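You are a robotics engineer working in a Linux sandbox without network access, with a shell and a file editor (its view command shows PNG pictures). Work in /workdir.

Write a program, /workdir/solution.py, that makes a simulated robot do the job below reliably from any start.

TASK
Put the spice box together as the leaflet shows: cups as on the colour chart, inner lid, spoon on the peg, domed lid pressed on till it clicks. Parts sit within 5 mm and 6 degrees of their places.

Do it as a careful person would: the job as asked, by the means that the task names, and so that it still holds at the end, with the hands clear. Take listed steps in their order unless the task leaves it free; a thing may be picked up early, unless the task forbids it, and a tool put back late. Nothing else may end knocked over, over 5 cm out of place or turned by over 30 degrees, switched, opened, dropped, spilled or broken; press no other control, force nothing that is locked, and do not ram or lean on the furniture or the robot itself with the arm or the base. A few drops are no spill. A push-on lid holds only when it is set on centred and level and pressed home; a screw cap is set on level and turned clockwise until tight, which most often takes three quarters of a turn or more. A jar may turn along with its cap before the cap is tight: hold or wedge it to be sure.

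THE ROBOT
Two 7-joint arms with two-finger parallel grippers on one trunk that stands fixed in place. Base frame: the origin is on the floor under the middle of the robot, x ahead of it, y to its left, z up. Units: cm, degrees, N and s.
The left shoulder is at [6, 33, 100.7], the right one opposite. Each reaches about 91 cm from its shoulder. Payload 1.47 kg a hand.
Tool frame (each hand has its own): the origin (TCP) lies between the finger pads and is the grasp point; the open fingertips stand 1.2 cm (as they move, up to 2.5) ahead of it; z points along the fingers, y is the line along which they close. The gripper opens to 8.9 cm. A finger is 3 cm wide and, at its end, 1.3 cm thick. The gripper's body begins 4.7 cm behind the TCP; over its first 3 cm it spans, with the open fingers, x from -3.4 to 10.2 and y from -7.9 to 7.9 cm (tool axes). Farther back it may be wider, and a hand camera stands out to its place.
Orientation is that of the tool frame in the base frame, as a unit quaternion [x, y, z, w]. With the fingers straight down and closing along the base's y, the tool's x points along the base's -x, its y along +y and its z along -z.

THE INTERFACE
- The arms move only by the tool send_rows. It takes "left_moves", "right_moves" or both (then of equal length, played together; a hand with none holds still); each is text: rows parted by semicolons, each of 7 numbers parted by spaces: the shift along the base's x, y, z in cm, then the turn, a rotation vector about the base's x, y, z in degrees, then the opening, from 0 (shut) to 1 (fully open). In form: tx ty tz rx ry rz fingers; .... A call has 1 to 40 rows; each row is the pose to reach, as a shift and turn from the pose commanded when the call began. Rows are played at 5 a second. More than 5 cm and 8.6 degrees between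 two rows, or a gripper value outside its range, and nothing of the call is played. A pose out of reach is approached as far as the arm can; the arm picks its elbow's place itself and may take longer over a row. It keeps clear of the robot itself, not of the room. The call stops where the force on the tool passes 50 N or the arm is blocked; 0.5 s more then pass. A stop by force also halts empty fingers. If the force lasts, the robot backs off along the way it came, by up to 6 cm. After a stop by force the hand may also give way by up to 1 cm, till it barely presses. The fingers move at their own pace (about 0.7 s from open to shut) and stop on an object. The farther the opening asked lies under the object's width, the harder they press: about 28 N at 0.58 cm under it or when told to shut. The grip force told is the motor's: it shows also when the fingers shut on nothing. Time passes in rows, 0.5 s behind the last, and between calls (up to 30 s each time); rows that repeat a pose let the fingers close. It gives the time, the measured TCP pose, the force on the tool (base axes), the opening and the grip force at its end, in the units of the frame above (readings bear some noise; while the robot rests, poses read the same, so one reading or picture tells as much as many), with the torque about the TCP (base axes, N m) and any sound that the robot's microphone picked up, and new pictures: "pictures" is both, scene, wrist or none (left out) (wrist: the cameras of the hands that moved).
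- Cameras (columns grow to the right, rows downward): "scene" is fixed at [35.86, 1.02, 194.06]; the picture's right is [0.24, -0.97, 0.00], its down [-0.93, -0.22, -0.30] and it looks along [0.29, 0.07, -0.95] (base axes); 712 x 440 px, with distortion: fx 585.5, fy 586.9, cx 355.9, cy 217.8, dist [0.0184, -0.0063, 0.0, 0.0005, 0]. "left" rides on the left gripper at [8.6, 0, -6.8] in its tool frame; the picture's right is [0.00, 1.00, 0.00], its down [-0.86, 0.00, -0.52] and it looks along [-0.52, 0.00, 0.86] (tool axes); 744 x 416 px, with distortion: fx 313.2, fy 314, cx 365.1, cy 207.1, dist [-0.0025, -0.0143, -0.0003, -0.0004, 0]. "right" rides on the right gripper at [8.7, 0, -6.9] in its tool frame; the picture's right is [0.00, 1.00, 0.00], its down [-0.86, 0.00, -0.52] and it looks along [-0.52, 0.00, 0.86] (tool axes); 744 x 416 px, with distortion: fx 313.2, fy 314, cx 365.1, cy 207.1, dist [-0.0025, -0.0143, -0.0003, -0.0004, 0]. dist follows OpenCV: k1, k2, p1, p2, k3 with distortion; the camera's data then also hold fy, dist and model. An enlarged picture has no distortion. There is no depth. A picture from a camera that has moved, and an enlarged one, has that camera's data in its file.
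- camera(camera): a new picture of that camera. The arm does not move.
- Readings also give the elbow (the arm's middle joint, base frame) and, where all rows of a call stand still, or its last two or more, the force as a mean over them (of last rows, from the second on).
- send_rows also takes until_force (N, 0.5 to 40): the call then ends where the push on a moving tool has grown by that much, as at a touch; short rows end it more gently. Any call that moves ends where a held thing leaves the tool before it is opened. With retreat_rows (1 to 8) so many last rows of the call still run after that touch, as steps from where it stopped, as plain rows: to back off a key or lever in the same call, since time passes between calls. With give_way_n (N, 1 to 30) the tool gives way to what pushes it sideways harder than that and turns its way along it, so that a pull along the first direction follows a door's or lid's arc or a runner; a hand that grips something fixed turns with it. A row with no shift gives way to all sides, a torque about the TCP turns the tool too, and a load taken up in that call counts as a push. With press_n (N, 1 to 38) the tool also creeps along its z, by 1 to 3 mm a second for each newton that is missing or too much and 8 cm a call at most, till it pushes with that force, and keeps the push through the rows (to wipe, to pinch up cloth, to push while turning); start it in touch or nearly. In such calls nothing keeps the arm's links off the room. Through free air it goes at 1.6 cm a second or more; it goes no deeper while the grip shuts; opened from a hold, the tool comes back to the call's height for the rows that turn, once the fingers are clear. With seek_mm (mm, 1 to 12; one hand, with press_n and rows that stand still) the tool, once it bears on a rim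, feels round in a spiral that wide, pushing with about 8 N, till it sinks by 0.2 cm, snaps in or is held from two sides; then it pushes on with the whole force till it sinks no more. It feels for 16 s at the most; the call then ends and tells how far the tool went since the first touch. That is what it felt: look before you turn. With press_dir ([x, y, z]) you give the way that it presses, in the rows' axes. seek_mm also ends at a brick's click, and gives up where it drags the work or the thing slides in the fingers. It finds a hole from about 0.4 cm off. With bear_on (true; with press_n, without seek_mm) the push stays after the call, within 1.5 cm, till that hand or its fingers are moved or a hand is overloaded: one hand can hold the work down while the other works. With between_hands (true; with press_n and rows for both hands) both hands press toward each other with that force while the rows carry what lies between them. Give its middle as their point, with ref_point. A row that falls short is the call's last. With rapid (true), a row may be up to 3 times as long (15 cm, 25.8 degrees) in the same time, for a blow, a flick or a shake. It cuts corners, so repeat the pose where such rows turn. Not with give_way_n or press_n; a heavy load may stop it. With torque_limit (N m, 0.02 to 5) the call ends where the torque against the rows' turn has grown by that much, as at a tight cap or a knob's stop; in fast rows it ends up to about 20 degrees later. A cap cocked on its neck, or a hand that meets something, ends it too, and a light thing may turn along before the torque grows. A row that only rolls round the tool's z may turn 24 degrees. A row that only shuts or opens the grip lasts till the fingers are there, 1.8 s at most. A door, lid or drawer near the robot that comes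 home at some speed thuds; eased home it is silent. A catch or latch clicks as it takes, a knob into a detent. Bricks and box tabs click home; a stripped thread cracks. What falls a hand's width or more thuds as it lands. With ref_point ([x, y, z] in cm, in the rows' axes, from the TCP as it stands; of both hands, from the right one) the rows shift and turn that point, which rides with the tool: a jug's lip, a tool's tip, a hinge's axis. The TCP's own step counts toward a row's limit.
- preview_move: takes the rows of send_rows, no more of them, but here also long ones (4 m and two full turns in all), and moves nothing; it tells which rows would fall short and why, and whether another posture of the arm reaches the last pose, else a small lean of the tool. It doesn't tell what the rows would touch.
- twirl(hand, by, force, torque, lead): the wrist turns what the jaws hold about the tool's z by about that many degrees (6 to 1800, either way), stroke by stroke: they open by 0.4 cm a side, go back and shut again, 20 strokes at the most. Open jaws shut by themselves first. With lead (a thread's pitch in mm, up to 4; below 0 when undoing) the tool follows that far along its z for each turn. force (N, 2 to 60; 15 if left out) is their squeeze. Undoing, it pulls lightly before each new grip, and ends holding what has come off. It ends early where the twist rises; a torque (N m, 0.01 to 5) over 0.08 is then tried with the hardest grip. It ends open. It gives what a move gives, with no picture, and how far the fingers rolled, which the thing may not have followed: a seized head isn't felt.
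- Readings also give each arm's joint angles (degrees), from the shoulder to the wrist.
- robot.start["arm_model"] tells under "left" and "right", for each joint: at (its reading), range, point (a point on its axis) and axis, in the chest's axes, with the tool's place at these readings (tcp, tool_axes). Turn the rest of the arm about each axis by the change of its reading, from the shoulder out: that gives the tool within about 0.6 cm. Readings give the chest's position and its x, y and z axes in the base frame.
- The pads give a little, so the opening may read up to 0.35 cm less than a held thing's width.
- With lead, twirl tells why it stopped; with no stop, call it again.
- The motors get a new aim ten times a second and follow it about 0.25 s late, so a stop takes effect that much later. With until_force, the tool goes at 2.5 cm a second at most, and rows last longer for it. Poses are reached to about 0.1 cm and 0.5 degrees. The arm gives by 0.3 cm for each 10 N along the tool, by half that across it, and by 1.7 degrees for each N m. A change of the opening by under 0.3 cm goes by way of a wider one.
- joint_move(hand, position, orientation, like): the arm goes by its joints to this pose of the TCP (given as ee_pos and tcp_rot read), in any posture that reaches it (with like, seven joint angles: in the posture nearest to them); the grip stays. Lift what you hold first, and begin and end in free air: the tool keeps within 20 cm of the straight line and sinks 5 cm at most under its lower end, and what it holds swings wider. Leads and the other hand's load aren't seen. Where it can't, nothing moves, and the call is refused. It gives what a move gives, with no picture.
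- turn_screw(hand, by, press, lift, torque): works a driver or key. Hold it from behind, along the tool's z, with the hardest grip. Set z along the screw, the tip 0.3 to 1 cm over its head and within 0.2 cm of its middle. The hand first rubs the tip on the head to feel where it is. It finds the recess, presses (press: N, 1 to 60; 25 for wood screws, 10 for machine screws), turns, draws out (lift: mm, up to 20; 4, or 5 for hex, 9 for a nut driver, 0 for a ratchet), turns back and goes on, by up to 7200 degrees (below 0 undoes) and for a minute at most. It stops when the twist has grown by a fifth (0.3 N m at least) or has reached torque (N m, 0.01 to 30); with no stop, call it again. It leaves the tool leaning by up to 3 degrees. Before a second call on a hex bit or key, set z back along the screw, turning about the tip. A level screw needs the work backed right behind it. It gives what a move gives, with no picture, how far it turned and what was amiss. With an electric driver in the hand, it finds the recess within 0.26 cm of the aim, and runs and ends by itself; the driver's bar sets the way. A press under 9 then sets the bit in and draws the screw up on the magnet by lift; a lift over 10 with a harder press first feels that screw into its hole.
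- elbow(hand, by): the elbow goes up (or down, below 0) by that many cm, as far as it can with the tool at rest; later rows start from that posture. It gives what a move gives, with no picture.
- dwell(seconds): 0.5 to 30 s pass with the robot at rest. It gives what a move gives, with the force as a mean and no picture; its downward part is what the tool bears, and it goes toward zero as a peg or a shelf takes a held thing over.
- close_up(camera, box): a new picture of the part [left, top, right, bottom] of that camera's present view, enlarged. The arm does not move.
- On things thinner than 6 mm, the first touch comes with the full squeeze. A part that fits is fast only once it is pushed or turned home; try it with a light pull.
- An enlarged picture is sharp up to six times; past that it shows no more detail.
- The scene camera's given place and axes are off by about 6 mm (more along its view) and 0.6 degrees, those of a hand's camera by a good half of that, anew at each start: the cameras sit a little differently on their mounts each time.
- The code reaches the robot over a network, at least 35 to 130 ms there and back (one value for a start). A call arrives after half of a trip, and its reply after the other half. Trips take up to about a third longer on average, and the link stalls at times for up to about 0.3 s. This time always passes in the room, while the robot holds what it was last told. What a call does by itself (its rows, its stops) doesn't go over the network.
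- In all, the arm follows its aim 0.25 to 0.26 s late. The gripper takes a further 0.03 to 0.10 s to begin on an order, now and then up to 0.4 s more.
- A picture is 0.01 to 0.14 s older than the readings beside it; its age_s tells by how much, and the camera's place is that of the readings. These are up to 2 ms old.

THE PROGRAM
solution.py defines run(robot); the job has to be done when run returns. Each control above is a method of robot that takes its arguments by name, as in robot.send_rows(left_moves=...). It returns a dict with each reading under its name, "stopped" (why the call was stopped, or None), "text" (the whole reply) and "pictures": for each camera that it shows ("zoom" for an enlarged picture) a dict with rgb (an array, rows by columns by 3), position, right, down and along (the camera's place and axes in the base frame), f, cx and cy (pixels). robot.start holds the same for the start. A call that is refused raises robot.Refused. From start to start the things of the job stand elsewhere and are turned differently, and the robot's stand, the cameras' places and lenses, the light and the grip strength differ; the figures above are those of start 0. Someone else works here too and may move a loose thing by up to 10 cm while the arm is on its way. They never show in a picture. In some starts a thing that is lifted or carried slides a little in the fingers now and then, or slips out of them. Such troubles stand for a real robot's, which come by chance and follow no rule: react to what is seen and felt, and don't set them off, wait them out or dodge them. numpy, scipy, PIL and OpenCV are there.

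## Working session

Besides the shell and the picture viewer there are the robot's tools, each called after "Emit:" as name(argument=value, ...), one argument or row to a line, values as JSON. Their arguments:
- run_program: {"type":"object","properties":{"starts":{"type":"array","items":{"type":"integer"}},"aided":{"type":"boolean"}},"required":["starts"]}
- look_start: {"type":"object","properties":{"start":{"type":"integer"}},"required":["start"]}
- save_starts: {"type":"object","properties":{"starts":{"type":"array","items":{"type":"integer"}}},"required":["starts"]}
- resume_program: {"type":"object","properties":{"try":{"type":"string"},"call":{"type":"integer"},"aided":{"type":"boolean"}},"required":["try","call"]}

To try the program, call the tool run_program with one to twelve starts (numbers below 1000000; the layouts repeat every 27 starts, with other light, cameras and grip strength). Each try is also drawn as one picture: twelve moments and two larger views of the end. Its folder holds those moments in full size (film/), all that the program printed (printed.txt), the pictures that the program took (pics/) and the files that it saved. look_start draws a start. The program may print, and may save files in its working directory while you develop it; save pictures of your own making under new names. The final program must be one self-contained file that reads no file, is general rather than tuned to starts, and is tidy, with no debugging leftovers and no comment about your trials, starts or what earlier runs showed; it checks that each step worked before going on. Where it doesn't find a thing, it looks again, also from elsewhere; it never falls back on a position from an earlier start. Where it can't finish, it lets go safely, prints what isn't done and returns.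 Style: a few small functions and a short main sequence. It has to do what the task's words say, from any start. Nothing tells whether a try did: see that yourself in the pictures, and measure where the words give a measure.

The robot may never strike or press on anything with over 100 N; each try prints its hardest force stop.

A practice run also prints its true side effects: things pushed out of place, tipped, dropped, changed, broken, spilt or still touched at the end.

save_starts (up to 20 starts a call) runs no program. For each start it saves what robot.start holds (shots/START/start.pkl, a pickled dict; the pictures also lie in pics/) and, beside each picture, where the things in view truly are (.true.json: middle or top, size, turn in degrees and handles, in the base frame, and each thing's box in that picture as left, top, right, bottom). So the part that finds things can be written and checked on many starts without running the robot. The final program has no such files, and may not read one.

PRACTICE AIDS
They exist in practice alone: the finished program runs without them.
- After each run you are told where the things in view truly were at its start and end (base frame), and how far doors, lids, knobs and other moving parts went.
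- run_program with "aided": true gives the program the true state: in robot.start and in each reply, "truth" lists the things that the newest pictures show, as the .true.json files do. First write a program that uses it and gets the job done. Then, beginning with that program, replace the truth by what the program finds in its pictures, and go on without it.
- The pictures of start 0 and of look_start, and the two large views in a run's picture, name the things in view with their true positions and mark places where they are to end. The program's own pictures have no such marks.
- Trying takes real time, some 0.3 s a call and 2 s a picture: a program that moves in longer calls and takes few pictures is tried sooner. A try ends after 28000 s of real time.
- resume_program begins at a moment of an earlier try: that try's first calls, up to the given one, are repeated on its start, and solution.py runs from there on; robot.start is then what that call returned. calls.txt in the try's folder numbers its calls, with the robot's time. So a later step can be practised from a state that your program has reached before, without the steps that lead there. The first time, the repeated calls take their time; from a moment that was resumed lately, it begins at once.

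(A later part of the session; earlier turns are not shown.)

Emit:
run_program(
  starts=[309,310,311,312,313,314,315,316,317,318,319,320],
  aided=false,
)

```text
start 309: the program ran to its end; ended at 432 s after 264 calls; force stops 0; side effects: none; picture: runs/031_start309/film.png
truly, at the start (base frame, cm): round spice box middle [66.3, 7.1, 76.6], turned -80.0 degrees; yellow spice cup middle [66.9, 21.5, 75.7], turned -92.0 degrees; red spice cup middle [68.9, 29.1, 75.7], turned -83.0 degrees; white spice cup middle [58.0, 30.0, 75.7], turned -116.0 degrees; green spice cup middle [59.2, 21.3, 75.7], turned -83.0 degrees; pink spice cup middle [70.9, 38.6, 75.7], turned -104.0 degrees; blue spice cup middle [58.9, 38.5, 75.7], turned -105.0 degrees; black spice cup middle [80.0, 28.8, 75.7], turned -80.0 degrees; brass inner lid middle [80.3, -13.9, 75.1], turned -93.0 degrees; spice spoon middle [58.0, -11.1, 74.5], turned -96.0 degrees; domed lid middle [60.4, -27.0, 76.6], turned -91.0 degrees
truly, at the end (base frame, cm): round spice box middle [66.6, 7.1, 76.6], turned -80.0 degrees; yellow spice cup middle [66.7, 7.3, 76.1], turned -98.0 degrees; red spice cup middle [71.9, 7.0, 76.1], turned -101.0 degrees; white spice cup middle [69.3, 11.8, 76.1], turned -131.0 degrees; green spice cup middle [63.9, 11.6, 76.1], turned -89.0 degrees; pink spice cup middle [61.3, 7.1, 76.1], turned 154.0 degrees; blue spice cup middle [64.0, 2.3, 76.1], turned -130.0 degrees; black spice cup middle [69.2, 2.3, 76.1], turned -92.0 degrees; brass inner lid middle [66.6, 7.3, 78.9], turned -74.0 degrees; spice spoon middle [66.5, 4.6, 78.6], turned -91.0 degrees; domed lid middle [66.6, 7.1, 80.8], turned -64.0 degrees; colour chart middle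 [90.2, -37.6, 82.9], turned -93.0 degrees
Trying again: something is in the way of the fingers.
The spice box is put together.

start 310: the program ran to its end; ended at 402 s after 247 calls; force stops 0; side effects: none; picture: runs/031_start310/film.png
truly, at the start (base frame, cm): round spice box middle [65.0, 2.9, 76.6], turned -97.0 degrees; yellow spice cup middle [67.2, 17.6, 75.7], turned -68.0 degrees; red spice cup middle [68.8, 29.6, 75.7], turned -67.0 degrees; white spice cup middle [57.8, 30.3, 75.7], turned -81.0 degrees; green spice cup middle [55.6, 19.1, 75.7], turned -115.0 degrees; pink spice cup middle [71.4, 41.8, 75.7], turned -73.0 degrees; blue spice cup middle [59.9, 42.3, 75.7], turned -85.0 degrees; black spice cup middle [83.2, 17.2, 75.7], turned -122.0 degrees; brass inner lid middle [80.9, -16.9, 75.1], turned -83.0 degrees; spice spoon middle [52.7, -13.0, 74.5], turned -90.0 degrees; domed lid middle [61.3, -28.3, 76.6], turned -88.0 degrees
truly, at the end (base frame, cm): round spice box middle [64.9, 3.0, 76.6], turned -97.0 degrees; yellow spice cup middle [65.2, 3.1, 76.1], turned -82.0 degrees; red spice cup middle [70.3, 3.0, 76.1], turned -102.0 degrees; white spice cup middle [67.5, 7.7, 76.1], turned -101.0 degrees; green spice cup middle [62.2, 7.6, 76.1], turned -121.0 degrees; pink spice cup middle [59.5, 3.0, 76.1], turned -171.0 degrees; blue spice cup middle [62.2, -1.6, 76.1], turned -115.0 degrees; black spice cup middle [67.6, -1.6, 76.1], turned 164.0 degrees; brass inner lid middle [64.9, 2.8, 78.9], turned -64.0 degrees; spice spoon middle [64.8, 0.0, 78.6], turned -91.0 degrees; domed lid middle [64.9, 3.0, 80.8], turned -61.0 degrees
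The spice box is put together.

start 311: the program ran to its end; ended at 440 s after 261 calls; force stops 0; side effects: none; picture: runs/031_start311/film.png
truly, at the start (base frame, cm): round spice box middle [69.3, 3.8, 76.6], turned -95.0 degrees; yellow spice cup middle [69.0, 18.3, 75.7], turned -99.0 degrees; red spice cup middle [67.5, 29.7, 75.7], turned -67.0 degrees; white spice cup middle [54.8, 29.7, 75.7], turned -60.0 degrees; green spice cup middle [56.7, 19.4, 75.7], turned -83.0 degrees; pink spice cup middle [68.3, 38.4, 75.7], turned -95.0 degrees; blue spice cup middle [60.0, 42.6, 75.7], turned -119.0 degrees; black spice cup middle [87.1, 15.6, 75.7], turned -109.0 degrees; brass inner lid middle [81.6, -20.4, 75.1], turned -106.0 degrees; spice spoon middle [57.1, -12.1, 74.5], turned -62.0 degrees; domed lid middle [60.4, -28.5, 76.6], turned -91.0 degrees
truly, at the end (base frame, cm): round spice box middle [69.4, 4.0, 76.6], turned -95.0 degrees; yellow spice cup middle [69.3, 4.3, 76.1], turned -112.0 degrees; red spice cup middle [74.7, 4.0, 76.1], turned -84.0 degrees; white spice cup middle [72.1, 8.7, 76.1], turned -77.0 degrees; green spice cup middle [66.7, 8.6, 76.1], turned -92.0 degrees; pink spice cup middle [64.0, 4.0, 76.1], turned 174.0 degrees; blue spice cup middle [66.7, -0.6, 76.1], turned -151.0 degrees; black spice cup middle [72.0, -0.6, 76.1], turned -63.0 degrees; brass inner lid middle [69.4, 4.0, 78.9], turned -85.0 degrees; spice spoon middle [69.4, 1.2, 78.6], turned -91.0 degrees; domed lid middle [69.4, 4.0, 80.8], turned -65.0 degrees
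Trying again: the grip missed.
The spice box is put together.

start 312: the program ran to its end; ended at 462 s after 291 calls; force stops 0; side effects: none; picture: runs/031_start312/film.png
truly, at the start (base frame, cm): round spice box middle [71.7, 6.0, 76.6], turned -83.0 degrees; yellow spice cup middle [66.6, 20.3, 75.7], turned -101.0 degrees; red spice cup middle [68.3, 30.5, 75.7], turned -108.0 degrees; white spice cup middle [56.5, 30.3, 75.7], turned -99.0 degrees; green spice cup middle [57.7, 12.7, 75.7], turned -109.0 degrees; pink spice cup middle [70.3, 41.8, 75.7], turned -111.0 degrees; blue spice cup middle [56.0, 42.2, 75.7], turned -101.0 degrees; black spice cup middle [84.2, 24.5, 75.7], turned -106.0 degrees; brass inner lid middle [79.7, -19.6, 75.1], turned -99.0 degrees; spice spoon middle [56.3, -5.3, 74.5], turned -97.0 degrees; domed lid middle [61.5, -29.5, 76.6], turned -89.0 degrees
truly, at the end (base frame, cm): round spice box middle [71.9, 5.9, 76.6], turned -83.0 degrees; yellow spice cup middle [71.9, 6.0, 76.1], turned -90.0 degrees; red spice cup middle [77.3, 5.9, 76.1], turned -141.0 degrees; white spice cup middle [74.6, 10.5, 76.1], turned -119.0 degrees; green spice cup middle [69.2, 10.4, 76.1], turned -108.0 degrees; pink spice cup middle [66.6, 5.8, 76.1], turned 146.0 degrees; blue spice cup middle [69.4, 1.2, 76.1], turned -128.0 degrees; black spice cup middle [74.6, 1.3, 76.1], turned -61.0 degrees; brass inner lid middle [71.7, 5.9, 78.9], turned -79.0 degrees; spice spoon middle [71.7, 3.3, 78.6], turned -89.0 degrees; domed lid middle [71.9, 5.9, 80.8], turned -62.0 degrees
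Trying again: the part slipped out.
The spice box is put together.

start 313: the program ran to its end; ended at 407 s after 247 calls; force stops 0; side effects: none; picture: runs/031_start313/film.png
truly, at the start (base frame, cm): round spice box middle [71.1, 3.6, 76.6], turned -67.0 degrees; yellow spice cup middle [67.0, 21.1, 75.7], turned -85.0 degrees; red spice cup middle [66.7, 29.3, 75.7], turned -86.0 degrees; white spice cup middle [56.0, 30.0, 75.7], turned -102.0 degrees; green spice cup middle [55.7, 11.8, 75.7], turned -82.0 degrees; pink spice cup middle [69.8, 38.8, 75.7], turned -118.0 degrees; blue spice cup middle [61.0, 41.9, 75.7], turned -108.0 degrees; black spice cup middle [81.3, 25.5, 75.7], turned -102.0 degrees; brass inner lid middle [79.4, -21.7, 75.1], turned -94.0 degrees; spice spoon middle [57.4, -3.2, 74.5], turned -92.0 degrees; domed lid middle [60.5, -30.0, 76.6], turned -92.0 degrees
truly, at the end (base frame, cm): round spice box middle [71.3, 3.6, 76.6], turned -67.0 degrees; yellow spice cup middle [71.2, 3.8, 76.1], turned -77.0 degrees; red spice cup middle [76.7, 3.6, 76.1], turned -102.0 degrees; white spice cup middle [73.9, 8.3, 76.1], turned -120.0 degrees; green spice cup middle [68.5, 8.2, 76.1], turned -73.0 degrees; pink spice cup middle [66.0, 3.7, 76.1], turned 148.0 degrees; blue spice cup middle [68.5, -1.0, 76.1], turned -137.0 degrees; black spice cup middle [73.9, -1.0, 76.1], turned -63.0 degrees; brass inner lid middle [71.3, 3.6, 78.9], turned -74.0 degrees; spice spoon middle [71.3, 0.8, 78.6], turned -90.0 degrees; domed lid middle [71.3, 3.6, 80.8], turned -66.0 degrees
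The spice box is put together.

start 314: the program ran to its end; ended at 449 s after 276 calls; force stops 0; side effects: none; picture: runs/031_start314/film.png
truly, at the start (base frame, cm): round spice box middle [67.9, 6.5, 76.6], turned -84.0 degrees; yellow spice cup middle [68.3, 22.4, 75.7], turned -83.0 degrees; red spice cup middle [66.2, 30.6, 75.7], turned -85.0 degrees; white spice cup middle [58.0, 29.3, 75.7], turned -123.0 degrees; green spice cup middle [59.0, 20.9, 75.7], turned -87.0 degrees; pink spice cup middle [74.2, 40.5, 75.7], turned -88.0 degrees; blue spice cup middle [54.8, 41.0, 75.7], turned -67.0 degrees; black spice cup middle [80.6, 26.8, 75.7], turned -87.0 degrees; brass inner lid middle [79.5, -16.8, 75.1], turned -93.0 degrees; spice spoon middle [60.4, -15.5, 74.5], turned -111.0 degrees; domed lid middle [59.8, -30.6, 76.6], turned -89.0 degrees
truly, at the end (base frame, cm): round spice box middle [68.2, 6.7, 76.6], turned -84.0 degrees; yellow spice cup middle [68.3, 7.0, 76.1], turned -92.0 degrees; red spice cup middle [73.6, 6.7, 76.1], turned -158.0 degrees; white spice cup middle [70.9, 11.3, 76.1], turned -139.0 degrees; green spice cup middle [65.7, 11.4, 76.1], turned -97.0 degrees; pink spice cup middle [63.0, 6.9, 76.1], turned -177.0 degrees; blue spice cup middle [65.7, 2.1, 76.1], turned -99.0 degrees; black spice cup middle [71.0, 2.1, 76.1], turned -45.0 degrees; brass inner lid middle [68.2, 6.5, 78.9], turned -73.0 degrees; spice spoon middle [68.1, 3.7, 78.6], turned -92.0 degrees; domed lid middle [68.2, 6.7, 80.8], turned -59.0 degrees
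Trying again: the part slipped out.
The spice box is put together.

start 315: the program ran to its end; ended at 486 s after 304 calls; force stops 0; side effects: none; picture: runs/031_start315/film.png
truly, at the start (base frame, cm): round spice box middle [70.9, 6.7, 76.6], turned -93.0 degrees; yellow spice cup middle [69.8, 20.4, 75.7], turned -100.0 degrees; red spice cup middle [66.9, 29.4, 75.7], turned -87.0 degrees; white spice cup middle [55.7, 29.8, 75.7], turned -92.0 degrees; green spice cup middle [57.2, 22.3, 75.7], turned -107.0 degrees; pink spice cup middle [70.1, 40.0, 75.7], turned -118.0 degrees; blue spice cup middle [61.5, 39.6, 75.7], turned -116.0 degrees; black spice cup middle [76.4, 30.7, 75.7], turned -100.0 degrees; brass inner lid middle [78.0, -14.7, 75.1], turned -97.0 degrees; spice spoon middle [58.0, -4.9, 74.5], turned -107.0 degrees; domed lid middle [63.9, -34.1, 76.6], turned -89.0 degrees
truly, at the end (base frame, cm): round spice box middle [71.0, 6.9, 76.6], turned -93.0 degrees; yellow spice cup middle [71.1, 7.1, 76.1], turned -121.0 degrees; red spice cup middle [76.3, 6.8, 76.1], turned -110.0 degrees; white spice cup middle [73.6, 11.6, 76.1], turned -114.0 degrees; green spice cup middle [68.3, 11.6, 76.1], turned -107.0 degrees; pink spice cup middle [65.6, 7.0, 76.1], turned 134.0 degrees; blue spice cup middle [68.3, 2.2, 76.1], turned -153.0 degrees; black spice cup middle [73.6, 2.3, 76.1], turned -65.0 degrees; brass inner lid middle [71.0, 7.1, 78.9], turned -80.0 degrees; spice spoon middle [71.0, 4.4, 78.6], turned -90.0 degrees; domed lid middle [71.0, 6.9, 80.8], turned -57.0 degrees
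Trying again: the grip missed.
Trying again: the part slipped out.
Trying again: stopped in row 8 (right hand): the held thing left the tool.
The spice box is put together.

start 316: the program ran to its end; ended at 432 s after 267 calls; force stops 0; side effects: none; picture: runs/031_start316/film.png
truly, at the start (base frame, cm): round spice box middle [71.4, 4.1, 76.6], turned -64.0 degrees; yellow spice cup middle [67.6, 21.0, 75.7], turned -84.0 degrees; red spice cup middle [69.0, 31.0, 75.7], turned -96.0 degrees; white spice cup middle [57.3, 29.9, 75.7], turned -102.0 degrees; green spice cup middle [54.7, 9.5, 75.7], turned -60.0 degrees; pink spice cup middle [77.0, 41.6, 75.7], turned -125.0 degrees; blue spice cup middle [58.0, 41.7, 75.7], turned -75.0 degrees; black spice cup middle [82.9, 22.8, 75.7], turned -62.0 degrees; brass inner lid middle [78.5, -17.0, 75.1], turned -90.0 degrees; spice spoon middle [56.6, -9.2, 74.5], turned -88.0 degrees; domed lid middle [59.9, -28.0, 76.6], turned -94.0 degrees
truly, at the end (base frame, cm): round spice box middle [71.8, 4.0, 76.6], turned -63.0 degrees; yellow spice cup middle [71.7, 4.1, 76.1], turned -54.0 degrees; red spice cup middle [77.2, 3.8, 76.1], turned -126.0 degrees; white spice cup middle [74.5, 8.5, 76.1], turned -120.0 degrees; green spice cup middle [69.0, 8.6, 76.1], turned -56.0 degrees; pink spice cup middle [66.4, 3.9, 76.1], turned 110.0 degrees; blue spice cup middle [69.0, -0.7, 76.1], turned -94.0 degrees; black spice cup middle [74.4, -0.7, 76.1], turned -17.0 degrees; brass inner lid middle [71.9, 4.0, 78.9], turned -73.0 degrees; spice spoon middle [71.8, 1.4, 78.6], turned -90.0 degrees; domed lid middle [71.8, 4.0, 80.8], turned -70.0 degrees
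The spice box is put together.

start 317: the program ran to its end; ended at 445 s after 269 calls; force stops 0; side effects: none; picture: runs/031_start317/film.png
truly, at the start (base frame, cm): round spice box middle [70.6, 5.8, 76.6], turned -79.0 degrees; yellow spice cup middle [56.4, 12.1, 75.7], turned -103.0 degrees; red spice cup middle [69.6, 28.7, 75.7], turned -85.0 degrees; white spice cup middle [61.5, 27.9, 75.7], turned -85.0 degrees; green spice cup middle [59.9, 20.3, 75.7], turned -92.0 degrees; pink spice cup middle [69.3, 38.4, 75.7], turned -67.0 degrees; blue spice cup middle [56.8, 38.8, 75.7], turned -110.0 degrees; black spice cup middle [87.3, 21.9, 75.7], turned -57.0 degrees; brass inner lid middle [81.3, -18.4, 75.1], turned -85.0 degrees; spice spoon middle [57.8, -9.6, 74.5], turned -100.0 degrees; domed lid middle [60.0, -31.5, 76.6], turned -89.0 degrees
truly, at the end (base frame, cm): round spice box middle [71.1, 5.5, 76.6], turned -78.0 degrees; yellow spice cup middle [71.2, 5.7, 76.1], turned -92.0 degrees; red spice cup middle [76.4, 5.5, 76.1], turned -119.0 degrees; white spice cup middle [73.8, 10.1, 76.1], turned -106.0 degrees; green spice cup middle [68.4, 10.0, 76.1], turned -102.0 degrees; pink spice cup middle [65.8, 5.5, 76.1], turned -163.0 degrees; blue spice cup middle [68.6, 0.8, 76.1], turned -142.0 degrees; black spice cup middle [73.8, 1.0, 76.1], turned -8.0 degrees; brass inner lid middle [71.0, 5.4, 78.9], turned -66.0 degrees; spice spoon middle [71.0, 2.7, 78.6], turned -90.0 degrees; domed lid middle [71.1, 5.5, 80.8], turned -60.0 degrees
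The spice box is put together.

start 318: the program ran to its end; ended at 472 s after 295 calls; force stops 0; side effects: none; picture: runs/031_start318/film.png
truly, at the start (base frame, cm): round spice box middle [66.1, 4.1, 76.6], turned -90.0 degrees; yellow spice cup middle [66.9, 16.9, 75.7], turned -86.0 degrees; red spice cup middle [77.0, 17.9, 75.7], turned -88.0 degrees; white spice cup middle [66.8, 30.3, 75.7], turned -120.0 degrees; green spice cup middle [55.4, 18.4, 75.7], turned -79.0 degrees; pink spice cup middle [56.6, 29.0, 75.7], turned -113.0 degrees; blue spice cup middle [72.5, 42.0, 75.7], turned -79.0 degrees; black spice cup middle [75.4, 26.0, 75.7], turned -77.0 degrees; brass inner lid middle [79.2, -21.8, 75.1], turned -92.0 degrees; spice spoon middle [53.5, -13.2, 74.5], turned -109.0 degrees; domed lid middle [60.3, -28.5, 76.6], turned -96.0 degrees
truly, at the end (base frame, cm): round spice box middle [66.6, 4.1, 76.6], turned -89.0 degrees; yellow spice cup middle [66.6, 4.4, 76.1], turned -90.0 degrees; red spice cup middle [72.0, 3.8, 76.1], turned -81.0 degrees; white spice cup middle [69.4, 8.8, 76.1], turned -142.0 degrees; green spice cup middle [63.8, 8.7, 76.1], turned -89.0 degrees; pink spice cup middle [61.2, 4.0, 76.1], turned 165.0 degrees; blue spice cup middle [64.1, -0.6, 76.1], turned -108.0 degrees; black spice cup middle [69.3, -0.6, 76.1], turned -159.0 degrees; brass inner lid middle [66.6, 4.1, 78.9], turned -70.0 degrees; spice spoon middle [66.7, 1.5, 78.6], turned -88.0 degrees; domed lid middle [66.6, 4.1, 80.8], turned -70.0 degrees
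Trying again: the part slipped out.
The spice box is put together.

start 319: the program ran to its end; ended at 476 s after 286 calls; force stops 0; side effects: none; picture: runs/031_start319/film.png
truly, at the start (base frame, cm): round spice box middle [66.4, 6.6, 76.6], turned -86.0 degrees; yellow spice cup middle [80.1, 16.4, 75.7], turned -92.0 degrees; red spice cup middle [66.6, 27.5, 75.7], turned -96.0 degrees; white spice cup middle [57.0, 29.6, 75.7], turned -111.0 degrees; green spice cup middle [57.9, 21.6, 75.7], turned -79.0 degrees; pink spice cup middle [75.1, 41.8, 75.7], turned -116.0 degrees; blue spice cup middle [62.2, 40.7, 75.7], turned -73.0 degrees; black spice cup middle [76.9, 27.4, 75.7], turned -98.0 degrees; brass inner lid middle [78.5, -17.0, 75.1], turned -90.0 degrees; spice spoon middle [60.2, -11.1, 74.5], turned -97.0 degrees; domed lid middle [59.5, -30.7, 76.6], turned -89.0 degrees
truly, at the end (base frame, cm): round spice box middle [66.6, 6.6, 76.6], turned -86.0 degrees; yellow spice cup middle [66.9, 6.7, 76.1], turned -98.0 degrees; red spice cup middle [72.1, 6.4, 76.1], turned -127.0 degrees; white spice cup middle [69.4, 11.2, 76.1], turned -128.0 degrees; green spice cup middle [64.0, 11.2, 76.1], turned -91.0 degrees; pink spice cup middle [61.5, 6.5, 76.1], turned 126.0 degrees; blue spice cup middle [64.2, 1.9, 76.1], turned -106.0 degrees; black spice cup middle [69.4, 1.9, 76.1], turned -76.0 degrees; brass inner lid middle [66.7, 6.6, 78.9], turned -61.0 degrees; spice spoon middle [66.6, 3.9, 78.6], turned -90.0 degrees; domed lid middle [66.6, 6.6, 80.8], turned -58.0 degrees
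Trying again: stopped in row 15 (left hand): the held thing left the tool.
Trying again: the grip missed.
The spice box is put together.

start 320: the program ran to its end; ended at 408 s after 251 calls; force stops 0; side effects: none; picture: runs/031_start320/film.png
truly, at the start (base frame, cm): round spice box middle [71.9, 4.2, 76.6], turned -107.0 degrees; yellow spice cup middle [67.8, 22.4, 75.7], turned -94.0 degrees; red spice cup middle [66.6, 30.1, 75.7], turned -80.0 degrees; white spice cup middle [57.2, 29.5, 75.7], turned -98.0 degrees; green spice cup middle [55.9, 10.9, 75.7], turned -61.0 degrees; pink spice cup middle [72.6, 39.2, 75.7], turned -84.0 degrees; blue spice cup middle [59.9, 38.9, 75.7], turned -68.0 degrees; black spice cup middle [76.4, 19.8, 75.7], turned -99.0 degrees; brass inner lid middle [78.5, -17.0, 75.1], turned -90.0 degrees; spice spoon middle [55.5, -8.8, 74.5], turned -86.0 degrees; domed lid middle [66.1, -34.5, 76.6], turned -85.0 degrees
truly, at the end (base frame, cm): round spice box middle [72.1, 3.9, 76.6], turned -107.0 degrees; yellow spice cup middle [72.0, 4.1, 76.1], turned -55.0 degrees; red spice cup middle [77.5, 3.8, 76.1], turned -103.0 degrees; white spice cup middle [74.8, 8.5, 76.1], turned -114.0 degrees; green spice cup middle [69.4, 8.6, 76.1], turned -59.0 degrees; pink spice cup middle [66.8, 3.9, 76.1], turned 175.0 degrees; blue spice cup middle [69.5, -0.7, 76.1], turned -73.0 degrees; black spice cup middle [74.7, -0.7, 76.1], turned -51.0 degrees; brass inner lid middle [72.0, 3.9, 78.9], turned -74.0 degrees; spice spoon middle [72.0, 1.2, 78.6], turned -89.0 degrees; domed lid middle [72.1, 3.9, 80.8], turned -53.0 degrees
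The spice box is put together.
```

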